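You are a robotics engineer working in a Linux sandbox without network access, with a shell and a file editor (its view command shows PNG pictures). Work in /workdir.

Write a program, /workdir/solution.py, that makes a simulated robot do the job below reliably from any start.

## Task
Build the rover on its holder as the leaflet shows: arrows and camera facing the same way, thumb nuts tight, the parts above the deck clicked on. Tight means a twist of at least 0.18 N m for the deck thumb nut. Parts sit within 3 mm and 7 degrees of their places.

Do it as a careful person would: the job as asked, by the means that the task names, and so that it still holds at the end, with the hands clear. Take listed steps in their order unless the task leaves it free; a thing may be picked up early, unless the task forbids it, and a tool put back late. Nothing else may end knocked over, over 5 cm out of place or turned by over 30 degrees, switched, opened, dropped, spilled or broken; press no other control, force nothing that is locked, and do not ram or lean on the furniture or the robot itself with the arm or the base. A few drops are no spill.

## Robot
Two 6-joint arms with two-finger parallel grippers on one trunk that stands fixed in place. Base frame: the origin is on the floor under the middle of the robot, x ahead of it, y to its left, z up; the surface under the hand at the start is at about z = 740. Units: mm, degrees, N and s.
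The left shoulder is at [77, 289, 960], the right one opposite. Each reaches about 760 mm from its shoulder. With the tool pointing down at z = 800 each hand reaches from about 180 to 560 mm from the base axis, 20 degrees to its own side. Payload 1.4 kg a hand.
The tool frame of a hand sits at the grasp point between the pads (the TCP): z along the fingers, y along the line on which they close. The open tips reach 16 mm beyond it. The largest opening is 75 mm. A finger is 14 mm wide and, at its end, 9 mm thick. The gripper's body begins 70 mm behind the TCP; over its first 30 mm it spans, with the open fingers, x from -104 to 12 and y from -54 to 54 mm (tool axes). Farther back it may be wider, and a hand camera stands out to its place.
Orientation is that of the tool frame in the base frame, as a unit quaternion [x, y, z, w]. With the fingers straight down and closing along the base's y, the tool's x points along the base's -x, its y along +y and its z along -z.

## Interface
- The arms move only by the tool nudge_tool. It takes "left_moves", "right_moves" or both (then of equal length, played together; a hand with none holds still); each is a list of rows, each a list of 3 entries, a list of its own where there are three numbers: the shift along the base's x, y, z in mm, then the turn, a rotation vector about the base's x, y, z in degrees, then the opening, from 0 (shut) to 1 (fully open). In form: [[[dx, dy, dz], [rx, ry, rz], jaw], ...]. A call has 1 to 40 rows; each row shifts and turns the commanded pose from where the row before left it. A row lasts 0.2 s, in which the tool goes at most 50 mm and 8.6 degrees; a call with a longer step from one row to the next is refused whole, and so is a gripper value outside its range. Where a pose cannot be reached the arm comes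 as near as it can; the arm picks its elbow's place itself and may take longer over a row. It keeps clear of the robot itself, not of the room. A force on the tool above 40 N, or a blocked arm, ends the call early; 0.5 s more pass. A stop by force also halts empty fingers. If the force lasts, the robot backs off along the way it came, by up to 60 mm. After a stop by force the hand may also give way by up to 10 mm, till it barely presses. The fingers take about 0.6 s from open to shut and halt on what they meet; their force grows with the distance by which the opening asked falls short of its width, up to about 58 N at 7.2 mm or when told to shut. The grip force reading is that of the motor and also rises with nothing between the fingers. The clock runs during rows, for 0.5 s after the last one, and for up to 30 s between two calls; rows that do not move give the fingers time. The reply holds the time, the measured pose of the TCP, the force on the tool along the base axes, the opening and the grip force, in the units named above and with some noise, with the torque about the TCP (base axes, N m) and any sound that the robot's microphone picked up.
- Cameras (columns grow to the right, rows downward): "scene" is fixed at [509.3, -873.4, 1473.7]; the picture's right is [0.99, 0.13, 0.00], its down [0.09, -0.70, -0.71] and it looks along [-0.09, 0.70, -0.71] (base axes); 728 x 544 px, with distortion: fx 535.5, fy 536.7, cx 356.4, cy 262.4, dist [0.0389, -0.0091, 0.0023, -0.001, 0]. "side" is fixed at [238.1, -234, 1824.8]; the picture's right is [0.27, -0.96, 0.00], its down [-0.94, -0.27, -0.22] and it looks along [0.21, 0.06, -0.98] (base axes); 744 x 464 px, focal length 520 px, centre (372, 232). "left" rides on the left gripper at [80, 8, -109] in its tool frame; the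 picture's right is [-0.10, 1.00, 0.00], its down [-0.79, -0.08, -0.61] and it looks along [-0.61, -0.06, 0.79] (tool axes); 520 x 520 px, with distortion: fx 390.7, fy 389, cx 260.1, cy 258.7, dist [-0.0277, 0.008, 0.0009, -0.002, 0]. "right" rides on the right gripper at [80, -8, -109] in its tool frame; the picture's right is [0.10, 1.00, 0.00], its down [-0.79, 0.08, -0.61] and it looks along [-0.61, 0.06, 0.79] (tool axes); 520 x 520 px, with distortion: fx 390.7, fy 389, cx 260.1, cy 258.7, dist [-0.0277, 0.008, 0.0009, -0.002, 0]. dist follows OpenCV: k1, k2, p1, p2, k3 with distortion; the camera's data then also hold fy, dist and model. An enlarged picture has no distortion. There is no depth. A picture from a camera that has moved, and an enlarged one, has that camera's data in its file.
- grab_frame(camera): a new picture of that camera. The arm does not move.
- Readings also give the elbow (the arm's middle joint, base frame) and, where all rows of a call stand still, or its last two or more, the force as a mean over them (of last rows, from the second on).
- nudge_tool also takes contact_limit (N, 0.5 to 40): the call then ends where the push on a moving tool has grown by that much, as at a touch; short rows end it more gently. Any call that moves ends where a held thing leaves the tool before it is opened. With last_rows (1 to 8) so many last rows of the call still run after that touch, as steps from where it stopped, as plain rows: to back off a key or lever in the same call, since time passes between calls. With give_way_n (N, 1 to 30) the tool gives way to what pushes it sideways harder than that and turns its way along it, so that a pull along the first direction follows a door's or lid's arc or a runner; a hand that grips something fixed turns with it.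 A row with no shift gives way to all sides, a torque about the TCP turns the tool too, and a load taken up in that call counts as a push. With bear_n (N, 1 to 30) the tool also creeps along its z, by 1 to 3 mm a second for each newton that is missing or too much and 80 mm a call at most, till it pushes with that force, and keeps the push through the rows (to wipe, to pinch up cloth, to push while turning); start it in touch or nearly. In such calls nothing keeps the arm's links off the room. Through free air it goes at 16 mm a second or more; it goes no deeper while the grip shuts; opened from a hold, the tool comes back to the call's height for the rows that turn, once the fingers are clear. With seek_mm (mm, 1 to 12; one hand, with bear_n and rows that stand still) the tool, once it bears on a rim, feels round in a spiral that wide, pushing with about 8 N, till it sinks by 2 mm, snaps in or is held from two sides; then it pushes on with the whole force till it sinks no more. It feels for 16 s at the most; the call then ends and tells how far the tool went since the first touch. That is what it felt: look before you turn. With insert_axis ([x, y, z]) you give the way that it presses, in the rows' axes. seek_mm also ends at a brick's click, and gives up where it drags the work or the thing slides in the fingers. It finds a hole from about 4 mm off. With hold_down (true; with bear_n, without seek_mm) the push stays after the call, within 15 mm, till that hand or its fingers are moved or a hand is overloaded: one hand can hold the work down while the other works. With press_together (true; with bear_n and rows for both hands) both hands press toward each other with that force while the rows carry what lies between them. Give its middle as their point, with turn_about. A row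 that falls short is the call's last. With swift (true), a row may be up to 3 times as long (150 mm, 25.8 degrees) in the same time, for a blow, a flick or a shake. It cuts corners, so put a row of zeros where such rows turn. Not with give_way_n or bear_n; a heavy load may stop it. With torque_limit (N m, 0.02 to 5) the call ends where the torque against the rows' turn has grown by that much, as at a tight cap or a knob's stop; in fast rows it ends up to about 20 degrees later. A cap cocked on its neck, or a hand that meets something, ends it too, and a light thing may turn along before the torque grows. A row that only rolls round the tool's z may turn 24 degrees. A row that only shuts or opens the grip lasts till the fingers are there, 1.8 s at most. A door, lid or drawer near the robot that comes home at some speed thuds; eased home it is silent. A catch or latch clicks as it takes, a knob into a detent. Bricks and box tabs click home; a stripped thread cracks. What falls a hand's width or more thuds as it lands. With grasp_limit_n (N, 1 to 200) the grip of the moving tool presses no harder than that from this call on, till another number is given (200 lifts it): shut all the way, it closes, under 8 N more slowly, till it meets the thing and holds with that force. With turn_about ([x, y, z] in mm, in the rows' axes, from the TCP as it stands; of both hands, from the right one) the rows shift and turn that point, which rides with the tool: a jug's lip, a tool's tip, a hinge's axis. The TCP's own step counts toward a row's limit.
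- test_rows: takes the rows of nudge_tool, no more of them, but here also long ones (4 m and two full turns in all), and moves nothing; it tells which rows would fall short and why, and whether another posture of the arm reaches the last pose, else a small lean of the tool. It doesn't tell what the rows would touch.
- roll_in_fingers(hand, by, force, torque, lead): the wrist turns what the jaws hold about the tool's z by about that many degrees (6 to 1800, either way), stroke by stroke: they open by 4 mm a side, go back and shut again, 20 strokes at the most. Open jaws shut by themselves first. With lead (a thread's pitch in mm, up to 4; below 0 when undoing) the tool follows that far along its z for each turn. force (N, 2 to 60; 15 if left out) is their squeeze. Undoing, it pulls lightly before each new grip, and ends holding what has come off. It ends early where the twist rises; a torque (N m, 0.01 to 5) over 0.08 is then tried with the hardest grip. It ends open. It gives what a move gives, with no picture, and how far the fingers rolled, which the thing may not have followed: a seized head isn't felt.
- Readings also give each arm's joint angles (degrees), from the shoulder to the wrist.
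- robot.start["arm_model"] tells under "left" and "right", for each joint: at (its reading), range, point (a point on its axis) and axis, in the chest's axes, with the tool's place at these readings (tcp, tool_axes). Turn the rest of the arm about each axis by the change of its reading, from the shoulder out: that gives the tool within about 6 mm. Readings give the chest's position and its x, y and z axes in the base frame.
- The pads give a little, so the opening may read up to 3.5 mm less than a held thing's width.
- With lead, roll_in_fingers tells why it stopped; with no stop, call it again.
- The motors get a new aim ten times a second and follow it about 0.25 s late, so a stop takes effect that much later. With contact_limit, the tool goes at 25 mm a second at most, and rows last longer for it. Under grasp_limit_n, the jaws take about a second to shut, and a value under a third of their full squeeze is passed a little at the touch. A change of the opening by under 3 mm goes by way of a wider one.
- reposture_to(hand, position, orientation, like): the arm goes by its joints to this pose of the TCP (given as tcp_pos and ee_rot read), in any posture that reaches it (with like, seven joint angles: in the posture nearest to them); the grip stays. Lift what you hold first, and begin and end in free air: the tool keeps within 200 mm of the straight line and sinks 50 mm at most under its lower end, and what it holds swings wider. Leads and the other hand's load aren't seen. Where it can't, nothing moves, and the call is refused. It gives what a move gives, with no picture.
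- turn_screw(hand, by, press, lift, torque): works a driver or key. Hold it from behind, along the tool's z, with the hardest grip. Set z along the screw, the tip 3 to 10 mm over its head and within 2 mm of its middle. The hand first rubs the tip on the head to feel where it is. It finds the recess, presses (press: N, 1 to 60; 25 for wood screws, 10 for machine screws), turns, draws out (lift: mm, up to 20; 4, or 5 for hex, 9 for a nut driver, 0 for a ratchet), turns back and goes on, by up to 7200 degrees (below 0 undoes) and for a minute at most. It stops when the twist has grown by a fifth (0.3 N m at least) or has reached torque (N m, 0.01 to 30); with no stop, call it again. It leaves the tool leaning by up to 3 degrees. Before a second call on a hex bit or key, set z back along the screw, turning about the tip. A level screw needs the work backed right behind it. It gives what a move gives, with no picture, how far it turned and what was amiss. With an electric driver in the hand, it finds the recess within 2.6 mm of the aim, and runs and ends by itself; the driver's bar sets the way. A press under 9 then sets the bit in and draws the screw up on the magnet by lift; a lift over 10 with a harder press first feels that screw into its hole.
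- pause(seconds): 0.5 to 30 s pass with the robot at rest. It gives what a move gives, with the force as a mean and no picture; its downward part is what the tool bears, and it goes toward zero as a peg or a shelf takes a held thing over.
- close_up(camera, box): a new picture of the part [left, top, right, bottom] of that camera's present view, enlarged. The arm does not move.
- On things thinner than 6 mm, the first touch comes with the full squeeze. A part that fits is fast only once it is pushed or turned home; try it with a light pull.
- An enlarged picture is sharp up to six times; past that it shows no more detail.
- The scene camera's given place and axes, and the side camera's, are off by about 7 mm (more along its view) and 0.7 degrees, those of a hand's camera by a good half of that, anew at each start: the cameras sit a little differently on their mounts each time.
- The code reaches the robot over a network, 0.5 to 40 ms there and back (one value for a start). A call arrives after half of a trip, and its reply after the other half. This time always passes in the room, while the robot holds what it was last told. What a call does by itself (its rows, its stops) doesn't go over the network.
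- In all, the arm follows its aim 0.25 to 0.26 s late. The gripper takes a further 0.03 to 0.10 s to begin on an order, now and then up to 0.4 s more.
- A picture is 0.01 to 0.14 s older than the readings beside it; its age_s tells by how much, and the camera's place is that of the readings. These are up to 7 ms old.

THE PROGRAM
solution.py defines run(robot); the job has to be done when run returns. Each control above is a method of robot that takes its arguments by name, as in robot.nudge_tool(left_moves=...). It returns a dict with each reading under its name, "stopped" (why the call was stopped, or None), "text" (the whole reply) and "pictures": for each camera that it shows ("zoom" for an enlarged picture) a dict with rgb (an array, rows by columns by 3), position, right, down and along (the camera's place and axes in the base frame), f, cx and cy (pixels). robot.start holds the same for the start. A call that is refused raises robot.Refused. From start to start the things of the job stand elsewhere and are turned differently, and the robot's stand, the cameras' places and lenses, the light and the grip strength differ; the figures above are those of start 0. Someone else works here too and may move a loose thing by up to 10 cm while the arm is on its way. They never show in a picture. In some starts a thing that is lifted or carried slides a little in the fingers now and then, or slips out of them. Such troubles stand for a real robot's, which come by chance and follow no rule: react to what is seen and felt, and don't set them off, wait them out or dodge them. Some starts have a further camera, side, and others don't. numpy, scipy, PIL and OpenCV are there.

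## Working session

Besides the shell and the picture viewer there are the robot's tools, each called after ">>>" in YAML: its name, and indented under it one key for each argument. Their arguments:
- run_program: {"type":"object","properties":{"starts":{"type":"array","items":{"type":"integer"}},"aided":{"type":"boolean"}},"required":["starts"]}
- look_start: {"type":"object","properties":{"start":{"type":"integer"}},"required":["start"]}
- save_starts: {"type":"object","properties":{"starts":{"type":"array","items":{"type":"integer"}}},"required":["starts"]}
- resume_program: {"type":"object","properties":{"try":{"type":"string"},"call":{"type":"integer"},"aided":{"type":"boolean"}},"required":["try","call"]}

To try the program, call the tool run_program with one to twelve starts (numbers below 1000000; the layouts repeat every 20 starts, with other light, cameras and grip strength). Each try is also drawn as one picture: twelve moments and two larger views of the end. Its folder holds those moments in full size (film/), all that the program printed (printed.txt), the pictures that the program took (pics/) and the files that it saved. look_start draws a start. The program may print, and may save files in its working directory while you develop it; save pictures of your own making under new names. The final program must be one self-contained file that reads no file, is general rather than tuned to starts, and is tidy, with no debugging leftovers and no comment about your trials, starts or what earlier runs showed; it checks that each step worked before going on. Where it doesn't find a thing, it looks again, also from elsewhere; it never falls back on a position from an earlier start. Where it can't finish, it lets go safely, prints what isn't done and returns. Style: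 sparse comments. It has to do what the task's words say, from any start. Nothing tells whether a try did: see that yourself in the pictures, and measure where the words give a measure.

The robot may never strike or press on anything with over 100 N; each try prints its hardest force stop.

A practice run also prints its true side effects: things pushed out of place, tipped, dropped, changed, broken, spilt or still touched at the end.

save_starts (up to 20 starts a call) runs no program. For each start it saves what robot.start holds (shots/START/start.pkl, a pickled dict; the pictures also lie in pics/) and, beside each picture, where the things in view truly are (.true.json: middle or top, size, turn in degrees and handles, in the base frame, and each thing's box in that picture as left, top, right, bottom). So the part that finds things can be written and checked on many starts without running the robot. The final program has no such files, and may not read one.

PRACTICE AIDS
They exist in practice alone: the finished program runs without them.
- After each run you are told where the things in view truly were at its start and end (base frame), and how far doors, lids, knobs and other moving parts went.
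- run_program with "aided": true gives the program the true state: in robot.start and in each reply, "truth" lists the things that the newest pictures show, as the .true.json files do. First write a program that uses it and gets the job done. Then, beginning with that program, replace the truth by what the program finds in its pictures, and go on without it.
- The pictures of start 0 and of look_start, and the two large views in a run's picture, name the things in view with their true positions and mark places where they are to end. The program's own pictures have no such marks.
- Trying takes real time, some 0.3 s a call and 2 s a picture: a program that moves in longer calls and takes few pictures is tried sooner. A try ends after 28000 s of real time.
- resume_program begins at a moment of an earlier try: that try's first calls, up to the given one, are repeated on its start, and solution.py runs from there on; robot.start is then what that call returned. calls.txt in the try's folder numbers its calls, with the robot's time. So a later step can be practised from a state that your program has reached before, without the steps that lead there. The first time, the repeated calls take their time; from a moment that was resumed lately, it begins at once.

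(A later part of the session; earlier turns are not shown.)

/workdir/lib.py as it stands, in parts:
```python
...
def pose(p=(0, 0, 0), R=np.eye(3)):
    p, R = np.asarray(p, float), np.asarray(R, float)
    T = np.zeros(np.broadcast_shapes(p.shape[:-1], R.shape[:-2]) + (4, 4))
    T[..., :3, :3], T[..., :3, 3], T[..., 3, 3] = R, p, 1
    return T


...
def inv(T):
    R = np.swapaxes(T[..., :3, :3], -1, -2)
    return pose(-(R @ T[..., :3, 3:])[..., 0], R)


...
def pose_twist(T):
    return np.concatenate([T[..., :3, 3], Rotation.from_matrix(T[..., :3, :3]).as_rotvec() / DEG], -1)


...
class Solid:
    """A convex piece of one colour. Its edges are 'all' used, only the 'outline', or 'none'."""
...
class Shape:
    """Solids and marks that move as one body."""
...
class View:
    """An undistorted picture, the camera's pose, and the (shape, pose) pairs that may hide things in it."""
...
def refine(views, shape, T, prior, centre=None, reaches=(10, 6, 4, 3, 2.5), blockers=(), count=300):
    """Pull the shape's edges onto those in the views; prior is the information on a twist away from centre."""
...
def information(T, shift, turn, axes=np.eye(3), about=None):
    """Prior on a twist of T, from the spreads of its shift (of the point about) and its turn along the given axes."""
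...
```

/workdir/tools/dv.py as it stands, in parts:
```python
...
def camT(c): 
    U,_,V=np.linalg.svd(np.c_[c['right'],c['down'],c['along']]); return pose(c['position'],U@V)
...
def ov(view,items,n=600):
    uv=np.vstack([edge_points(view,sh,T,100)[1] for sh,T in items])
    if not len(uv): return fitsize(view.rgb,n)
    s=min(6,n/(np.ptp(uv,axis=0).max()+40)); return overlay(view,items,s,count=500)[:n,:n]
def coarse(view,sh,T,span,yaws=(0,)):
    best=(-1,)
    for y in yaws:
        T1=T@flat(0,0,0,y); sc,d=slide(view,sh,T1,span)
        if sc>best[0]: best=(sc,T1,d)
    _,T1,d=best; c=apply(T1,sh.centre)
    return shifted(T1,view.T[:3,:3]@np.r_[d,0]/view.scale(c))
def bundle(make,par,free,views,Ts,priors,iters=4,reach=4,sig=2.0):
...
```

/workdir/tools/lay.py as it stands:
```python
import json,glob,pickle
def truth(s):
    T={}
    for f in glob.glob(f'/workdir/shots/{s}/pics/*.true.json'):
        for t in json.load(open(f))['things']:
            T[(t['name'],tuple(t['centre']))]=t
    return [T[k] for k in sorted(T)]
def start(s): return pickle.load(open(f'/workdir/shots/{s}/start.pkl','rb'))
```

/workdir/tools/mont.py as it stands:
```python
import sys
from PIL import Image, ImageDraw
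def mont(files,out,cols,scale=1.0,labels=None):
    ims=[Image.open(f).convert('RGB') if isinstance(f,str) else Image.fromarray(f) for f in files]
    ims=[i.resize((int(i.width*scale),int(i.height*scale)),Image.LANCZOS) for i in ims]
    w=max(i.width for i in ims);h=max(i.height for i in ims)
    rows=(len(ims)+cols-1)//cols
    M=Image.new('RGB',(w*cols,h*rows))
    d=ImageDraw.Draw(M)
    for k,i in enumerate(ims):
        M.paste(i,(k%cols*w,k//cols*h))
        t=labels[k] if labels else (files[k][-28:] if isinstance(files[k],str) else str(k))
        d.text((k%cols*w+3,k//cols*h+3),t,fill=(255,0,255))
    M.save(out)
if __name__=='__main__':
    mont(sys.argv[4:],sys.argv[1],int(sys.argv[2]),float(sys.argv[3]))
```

View /workdir/v/a.png

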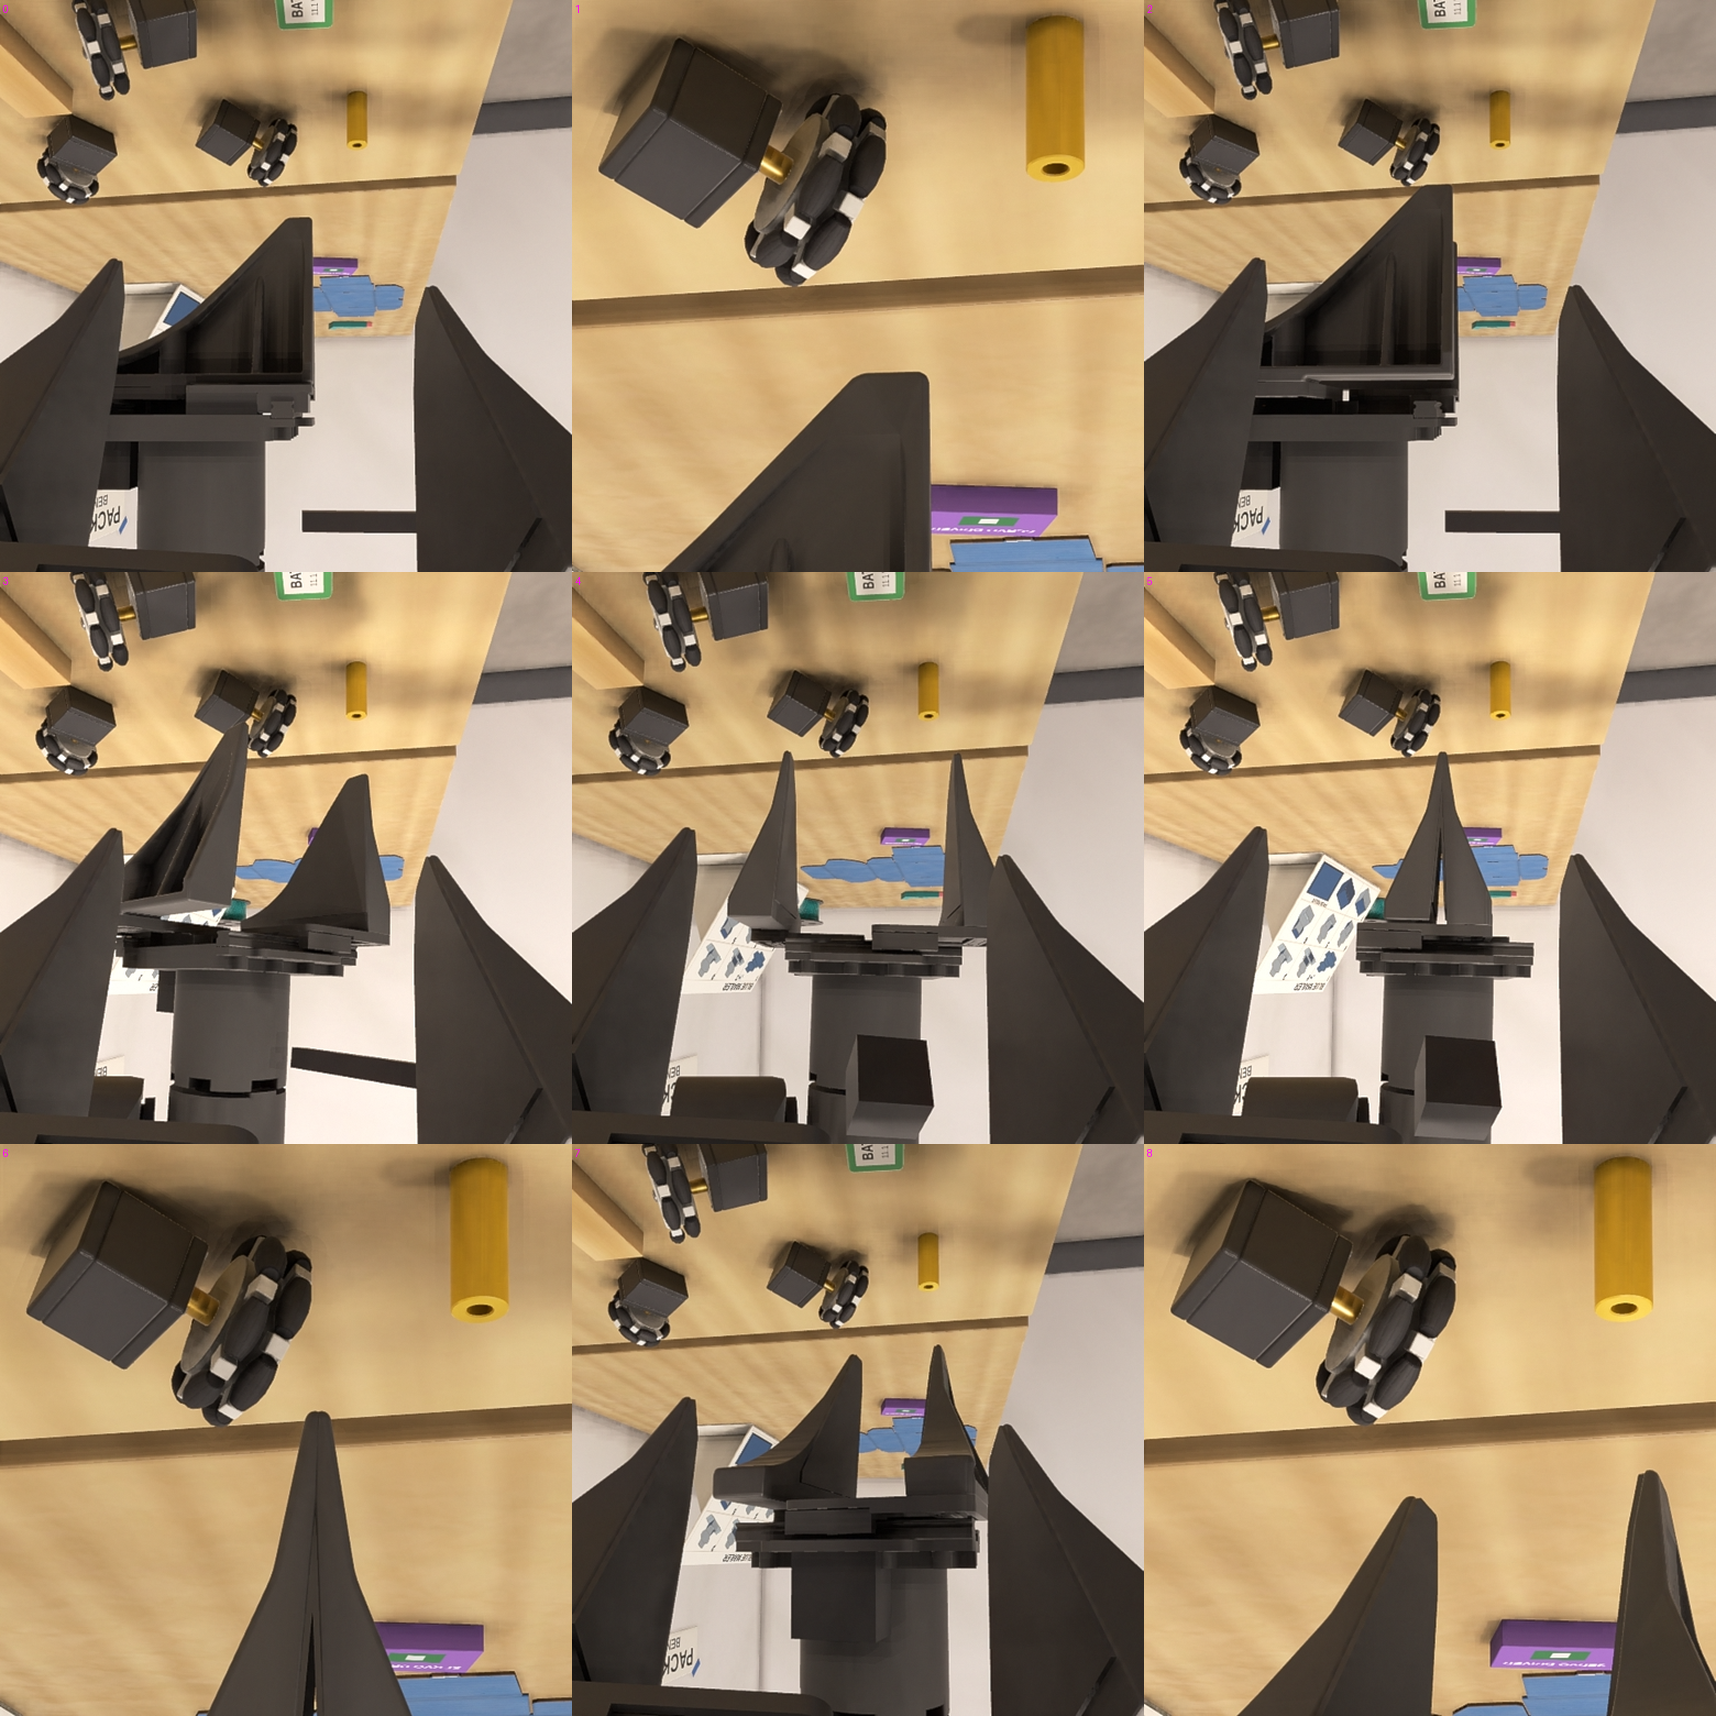

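```bash
cd /workdir
cat >> tools/dv.py <<'E'
def fingers(p,gap):
    L=[]
    for s in(-1,1):
        lv=[[[x,s*(gap/2+y),z] for x,y in((p['xf'],0),(p['xf'],p[f't{i}']),(p[f'x{i}'],0),(p[f'x{i}'],p[f'u{i}']))] for i,z in enumerate((16,p['z1'],p['z2'],p['z3']))]
        L+=[Solid(lv[i]+lv[i+1],'black','outline') for i in range(3)]
    return Shape(L)
FG=dict(xf=4,x0=-6,x1=-31,x2=-55,x3=-80,t0=1.5,t1=6.5,t2=15.7,t3=23,u0=1.5,u1=4,u2=8,u3=12,z1=-10,z2=-31,z3=-52)
def undist(c):
    K=np.array([[c['f'],0,c['cx']-.5],[0,c.get('fy',c['f']),c['cy']-.5],[0,0,1]])
    return dict(c,rgb=cv2.undistort(c['rgb'],K,c['dist'])) if 'dist' in c else c
def toolT(r,h): return pose(r[h+'_tcp_pos'],Rotation.from_quat(r[h+'_ee_rot']).as_matrix())
E
cat > /tmp/a.py <<'E'
from dv import *
import lay
P=[p for p in pickle.load(open('runs/007_start1/log.pkl','rb'))['pics'] if p['r']['left_finger_gap']<1 or p['r']['left_finger_gap']>74]
par=dict(FG)
ims=[]
for gap,sel in((0,[p for p in P if p['r']['left_finger_gap']<1]),(75,[p for p in P if p['r']['left_finger_gap']>74])):
    V=[View(p,camT(p)) for p in sel]; Ts=[];pr=[]; sh=fingers(par,gap)
    for v,p in zip(V,sel):
        T=coarse(v,sh,toolT(p['r'],'left'),70 if v.f[0]<900 else 170); pr.append(information(T,15,2)); Ts.append(refine([v],sh,T,pr[-1],reaches=(16,10,6)).T)
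    if gap:
        for s in (0,1,2,3,4,5):
          for h in('left','right'):
            d=lay.start(s); c=undist(d['pictures'][h]); v=View(c,camT(c)); T0=toolT(d,h); pr.append(information(T0,3,.4)); V.append(v)
            Ts.append(refine([v],sh,coarse(v,sh,T0,25),pr[-1],T0).T)
    par,Ts=bundle(lambda p:fingers(p,gap),par,[k for k in par if k not in('xf','z3','z2')],V,Ts,pr,iters=5,reach=6,sig=3)
    ims+=[ov(v,[(fingers(par,gap),T)],500) for v,T in list(zip(V,Ts))[:5 if gap else 3]]
sh=fingers(par,75); E=[]
for s in range(20):
    d=lay.start(s)
    for h in('left','right'):
        c=undist(d['pictures'][h]); v=View(c,camT(c)); T0=toolT(d,h)
        F=refine([v],sh,coarse(v,sh,T0,25),information(T0,3,.4),T0); E.append(np.r_[pose_twist(inv(T0)@F.T),F.found])
E=np.array(E); print(E.mean(0),E.std(0),E[::2].mean(0),E[:,6].min())
mont(ims,'v/a.png',4)
E
./py /tmp/a.py
```

```text
x0=-6.14(0.09) x1=-30.74(0.11) x2=-54.83(0.13) x3=-80.73(0.25) t0=1.59(0.09) t1=6.45(0.07) t2=15.76(0.14) t3=23.77(0.29) u0=1.25(0.18) u1=4.12(0.30) u2=8.12(0.28) u3=12.14(0.44) z1=-9.55(0.10) res [1.03 0.26 0.64 0.25]
x0=-6.36(0.26) x1=-26.47(0.22) x2=-43.19(0.29) x3=-81.98(0.32) t0=2.56(0.10) t1=6.48(0.10) t2=15.44(0.10) t3=24.29(0.10) u0=-0.39(0.07) u1=4.40(0.37) u2=16.38(0.46) u3=11.99(0.14) z1=-8.47(0.15) res [0.95 1.23 0.86 1.99 1.29 1.22 1.11 1.52 0.95 1.24 1.   1.57 1.53 1.8  1.1 ]
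[ 2.28  0.4   0.43 -0.15 -0.07  0.07  0.38] [2.77 2.85 2.12 0.31 0.22 0.17 0.08] [ 1.86  0.14  0.24 -0.18 -0.05  0.09  0.36] 0.21574124698430763
```

View /workdir/v/a.png

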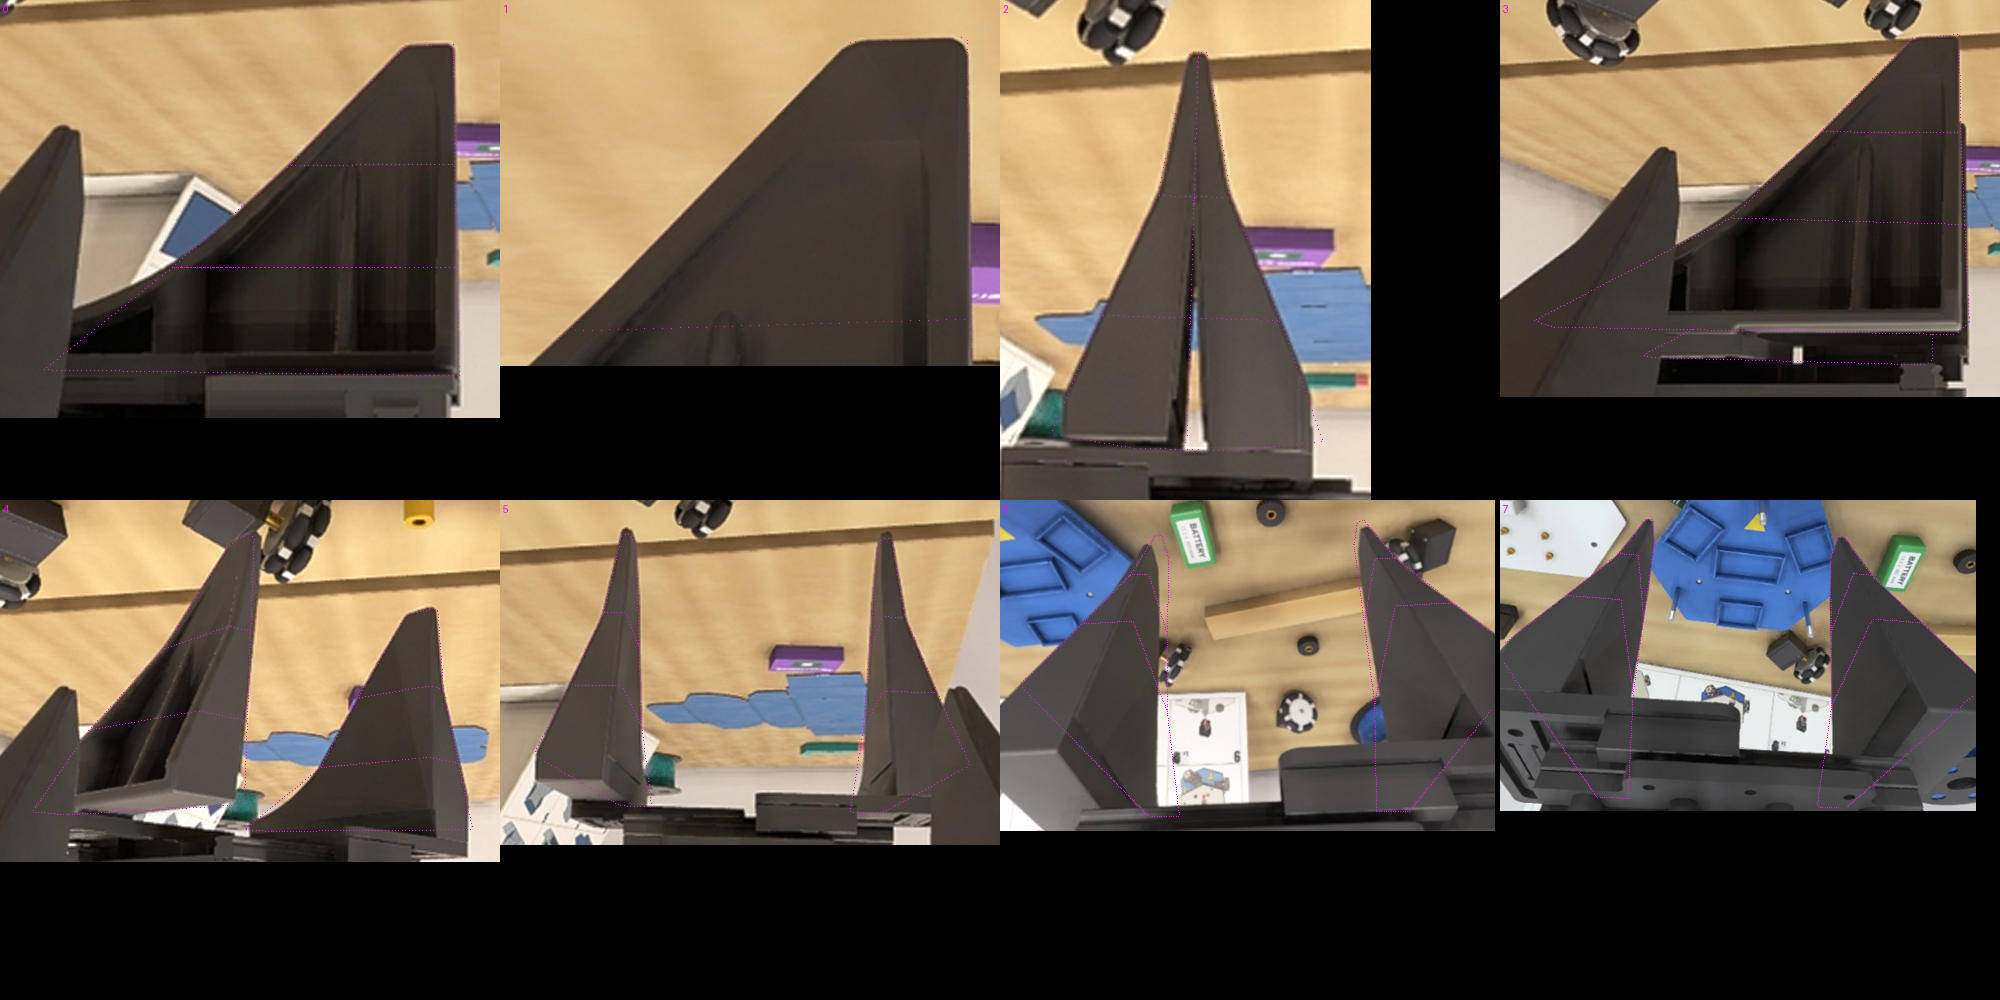

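```bash
cd /workdir; ls; wc -l src/*.py tools/*.py; cat src/10_base.py src/20_shape.py
```

```text
lib.py
pics
py
runs
shots
solution.py
src
start0
tools
v
   85 src/10_base.py
   95 src/20_shape.py
  182 src/30_fit.py
   59 tools/dev0.py
  111 tools/dv.py
   24 tools/kin0.py
    8 tools/lay.py
   16 tools/mont.py
  580 total
"""Builds the rover: finds the parts by fitting their shapes to camera pictures, then fits them in the leaflet's order."""
import itertools

import cv2
import numpy as np
from scipy.optimize import least_squares
from scipy.spatial import ConvexHull
from scipy.spatial.transform import Rotation

TABLE = 740.0
UP = np.array([0.0, 0.0, 1.0])
DEG = np.pi / 180


# ---------------------------------------------------------------- poses

def spin(axis, degrees):
    """Rotation matrices about a coordinate axis, for one angle or an array of them."""
    a = np.asarray(degrees, float) * DEG
    i, j = (axis + 1) % 3, (axis + 2) % 3
    R = np.zeros(a.shape + (3, 3))
    R[..., axis, axis] = 1
    R[..., i, i] = R[..., j, j] = np.cos(a)
    R[..., j, i] = np.sin(a)
    R[..., i, j] = -np.sin(a)
    return R


def pose(p=(0, 0, 0), R=np.eye(3)):
    p, R = np.asarray(p, float), np.asarray(R, float)
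    T = np.zeros(np.broadcast_shapes(p.shape[:-1], R.shape[:-2]) + (4, 4))
    T[..., :3, :3], T[..., :3, 3], T[..., 3, 3] = R, p, 1
    return T


def flat(x, y, z, yaw=0.0):
    return pose((x, y, z), spin(2, yaw))


def inv(T):
    R = np.swapaxes(T[..., :3, :3], -1, -2)
    return pose(-(R @ T[..., :3, 3:])[..., 0], R)


def apply(T, X):
    return np.asarray(X, float) @ np.swapaxes(T[..., :3, :3], -1, -2) + (T[:3, 3] if T.ndim == 2 else T[..., None, :3, 3])


def shifted(T, d):
    T = T.copy()
    T[..., :3, 3] += d
    return T


def twist_pose(v):
    """Pose from a shift in mm and a rotation vector in degrees."""
    v = np.asarray(v, float)
    return pose(v[..., :3], Rotation.from_rotvec(v[..., 3:] * DEG).as_matrix())


def pose_twist(T):
    return np.concatenate([T[..., :3, 3], Rotation.from_matrix(T[..., :3, :3]).as_rotvec() / DEG], -1)


def yaw_of(T):
    return np.arctan2(T[1, 0] - T[0, 1], T[0, 0] + T[1, 1]) / DEG


def angle(a, b):
    return np.arccos(np.clip(np.sum(unit(a) * unit(b), -1), -1, 1)) / DEG


def norm(v):
    return np.linalg.norm(v, axis=-1)


def unit(v):
    v = np.asarray(v, float)
    return v / np.maximum(norm(v), 1e-9)[..., None]


def wrap(a, period=360.0):
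    return (a + period / 2) % period - period / 2


# ---------------------------------------------------------------- shapes

class Solid:
    """A convex piece of one colour. Its edges are 'all' used, only the 'outline', or 'none'."""

    def __init__(self, points, colour, edges='all'):
        hull = ConvexHull(np.asarray(points, float))
        self.points, self.colour, self.kind = hull.points[hull.vertices], colour, edges
        self.planes = np.unique(hull.equations.round(5), axis=0)
        face, side = np.nonzero(hull.neighbors > np.arange(len(hull.simplices))[:, None])
        a, b = hull.equations[face, :3], hull.equations[hull.neighbors[face, side], :3]
        ends = [hull.points[hull.simplices[face, (side + k) % 3]] for k in (1, 2)]
        bend = angle(a, b)
        keep = (bend > 0.3) & (edges != 'none')
        self.edges = np.stack(ends + [a, b], 1)[keep]
        self.sharp = (bend[keep] > 40) & (edges == 'all')

    def moved(self, T):
        return Solid(apply(T, self.points), self.colour, self.kind)


class Mark:
    """A closed line on a flat face: the rim of a hole or of a printed patch."""

    def __init__(self, points, colour, normal=UP):
        self.points, self.colour, self.normal = np.asarray(points, float), colour, np.asarray(normal, float)
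        n = np.tile(self.normal, (len(self.points), 1))
        self.edges = np.stack([self.points, np.roll(self.points, -1, 0), n, n], 1)
        self.sharp = np.ones(len(n), bool)

    def moved(self, T):
        return Mark(apply(T, self.points), self.colour, T[:3, :3] @ self.normal)


def ring(r, z, at=(0, 0), n=32):
    a = np.arange(n) * 2 * np.pi / n
    r = r / np.sqrt(np.cos(np.pi / n))
    return np.c_[at[0] + r * np.cos(a), at[1] + r * np.sin(a), np.full(n, float(z))]


def square(hx, hy, z, at=(0, 0)):
    return np.array([[at[0] + i * hx, at[1] + j * hy, z] for i, j in ((1, 1), (-1, 1), (-1, -1), (1, -1))], float)


def lathe(profile, colour, at=(0, 0), edges='all', n=32):
    return Solid(np.vstack([ring(r, z, at, n) for r, z in profile]), colour, edges)


def block(hx, hy, z0, z1, colour, at=(0, 0), round_=0.0, edges='all'):
    corners = np.vstack([square(hx - round_, hy - round_, z, at) for z in (z0 + round_, z1 - round_)])
    if round_:
        signs = np.sign(corners - corners.mean(0))
        steps = unit([s for s in itertools.product((0, 1), repeat=3) if any(s)])
        corners = (corners[:, None] + 1.04 * round_ * signs[:, None] * steps).reshape(-1, 3)
        corners = np.clip(corners, [at[0] - hx, at[1] - hy, z0], [at[0] + hx, at[1] + hy, z1])
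    return Solid(corners, colour, 'outline' if round_ and edges == 'all' else edges)


class Shape:
    """Solids and marks that move as one body."""

    def __init__(self, pieces):
        self.pieces = pieces
        self.solids = [p for p in pieces if isinstance(p, Solid)]
        self.edges = np.concatenate([p.edges for p in pieces])
        self.sharp = np.concatenate([p.sharp for p in pieces])
        owner = np.concatenate([np.full(len(p.edges), i) for i, p in enumerate(pieces)])
        self.middles = np.array([p.points.mean(0) for p in pieces])[owner]
        self.colours = np.array([p.colour for p in pieces])[owner]
        self.points = np.vstack([s.points for s in self.solids])
        self.centre = (self.points.min(0) + self.points.max(0)) / 2
        self.radius = norm(self.points - self.centre).max()
        self.balls = np.array([[*s.points.mean(0), norm(s.points - s.points.mean(0)).max()] for s in self.solids])

    def hides(self, eye, X, grow=-0.15):
        """Which of the points X lie behind or inside the body, seen from eye."""
        out = np.zeros(len(X), bool)
        rays = X - eye
        ways = unit(rays)
        for solid, ball in zip(self.solids, self.balls):
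            to = ball[:3] - eye
            near = np.nonzero(~out & (to @ to - (ways @ to) ** 2 < (ball[3] + max(grow, 0)) ** 2))[0]
            if len(near):
                slope = rays[near] @ solid.planes[:, :3].T
                slope[np.abs(slope) < 1e-9] = 1e-9
                t = -(solid.planes[:, :3] @ eye + solid.planes[:, 3] - grow) / slope
                enter = np.where(slope < 0, t, 0).max(1)
                out[near] = enter < np.where(slope > 0, t, 1).min(1).clip(max=1)
        return out

    def gap(self, X):
        """Roughly how far the points X are from the body; below zero inside it."""
        return np.min([(X @ s.planes[:, :3].T + s.planes[:, 3]).max(-1) for s in self.solids], 0)
```

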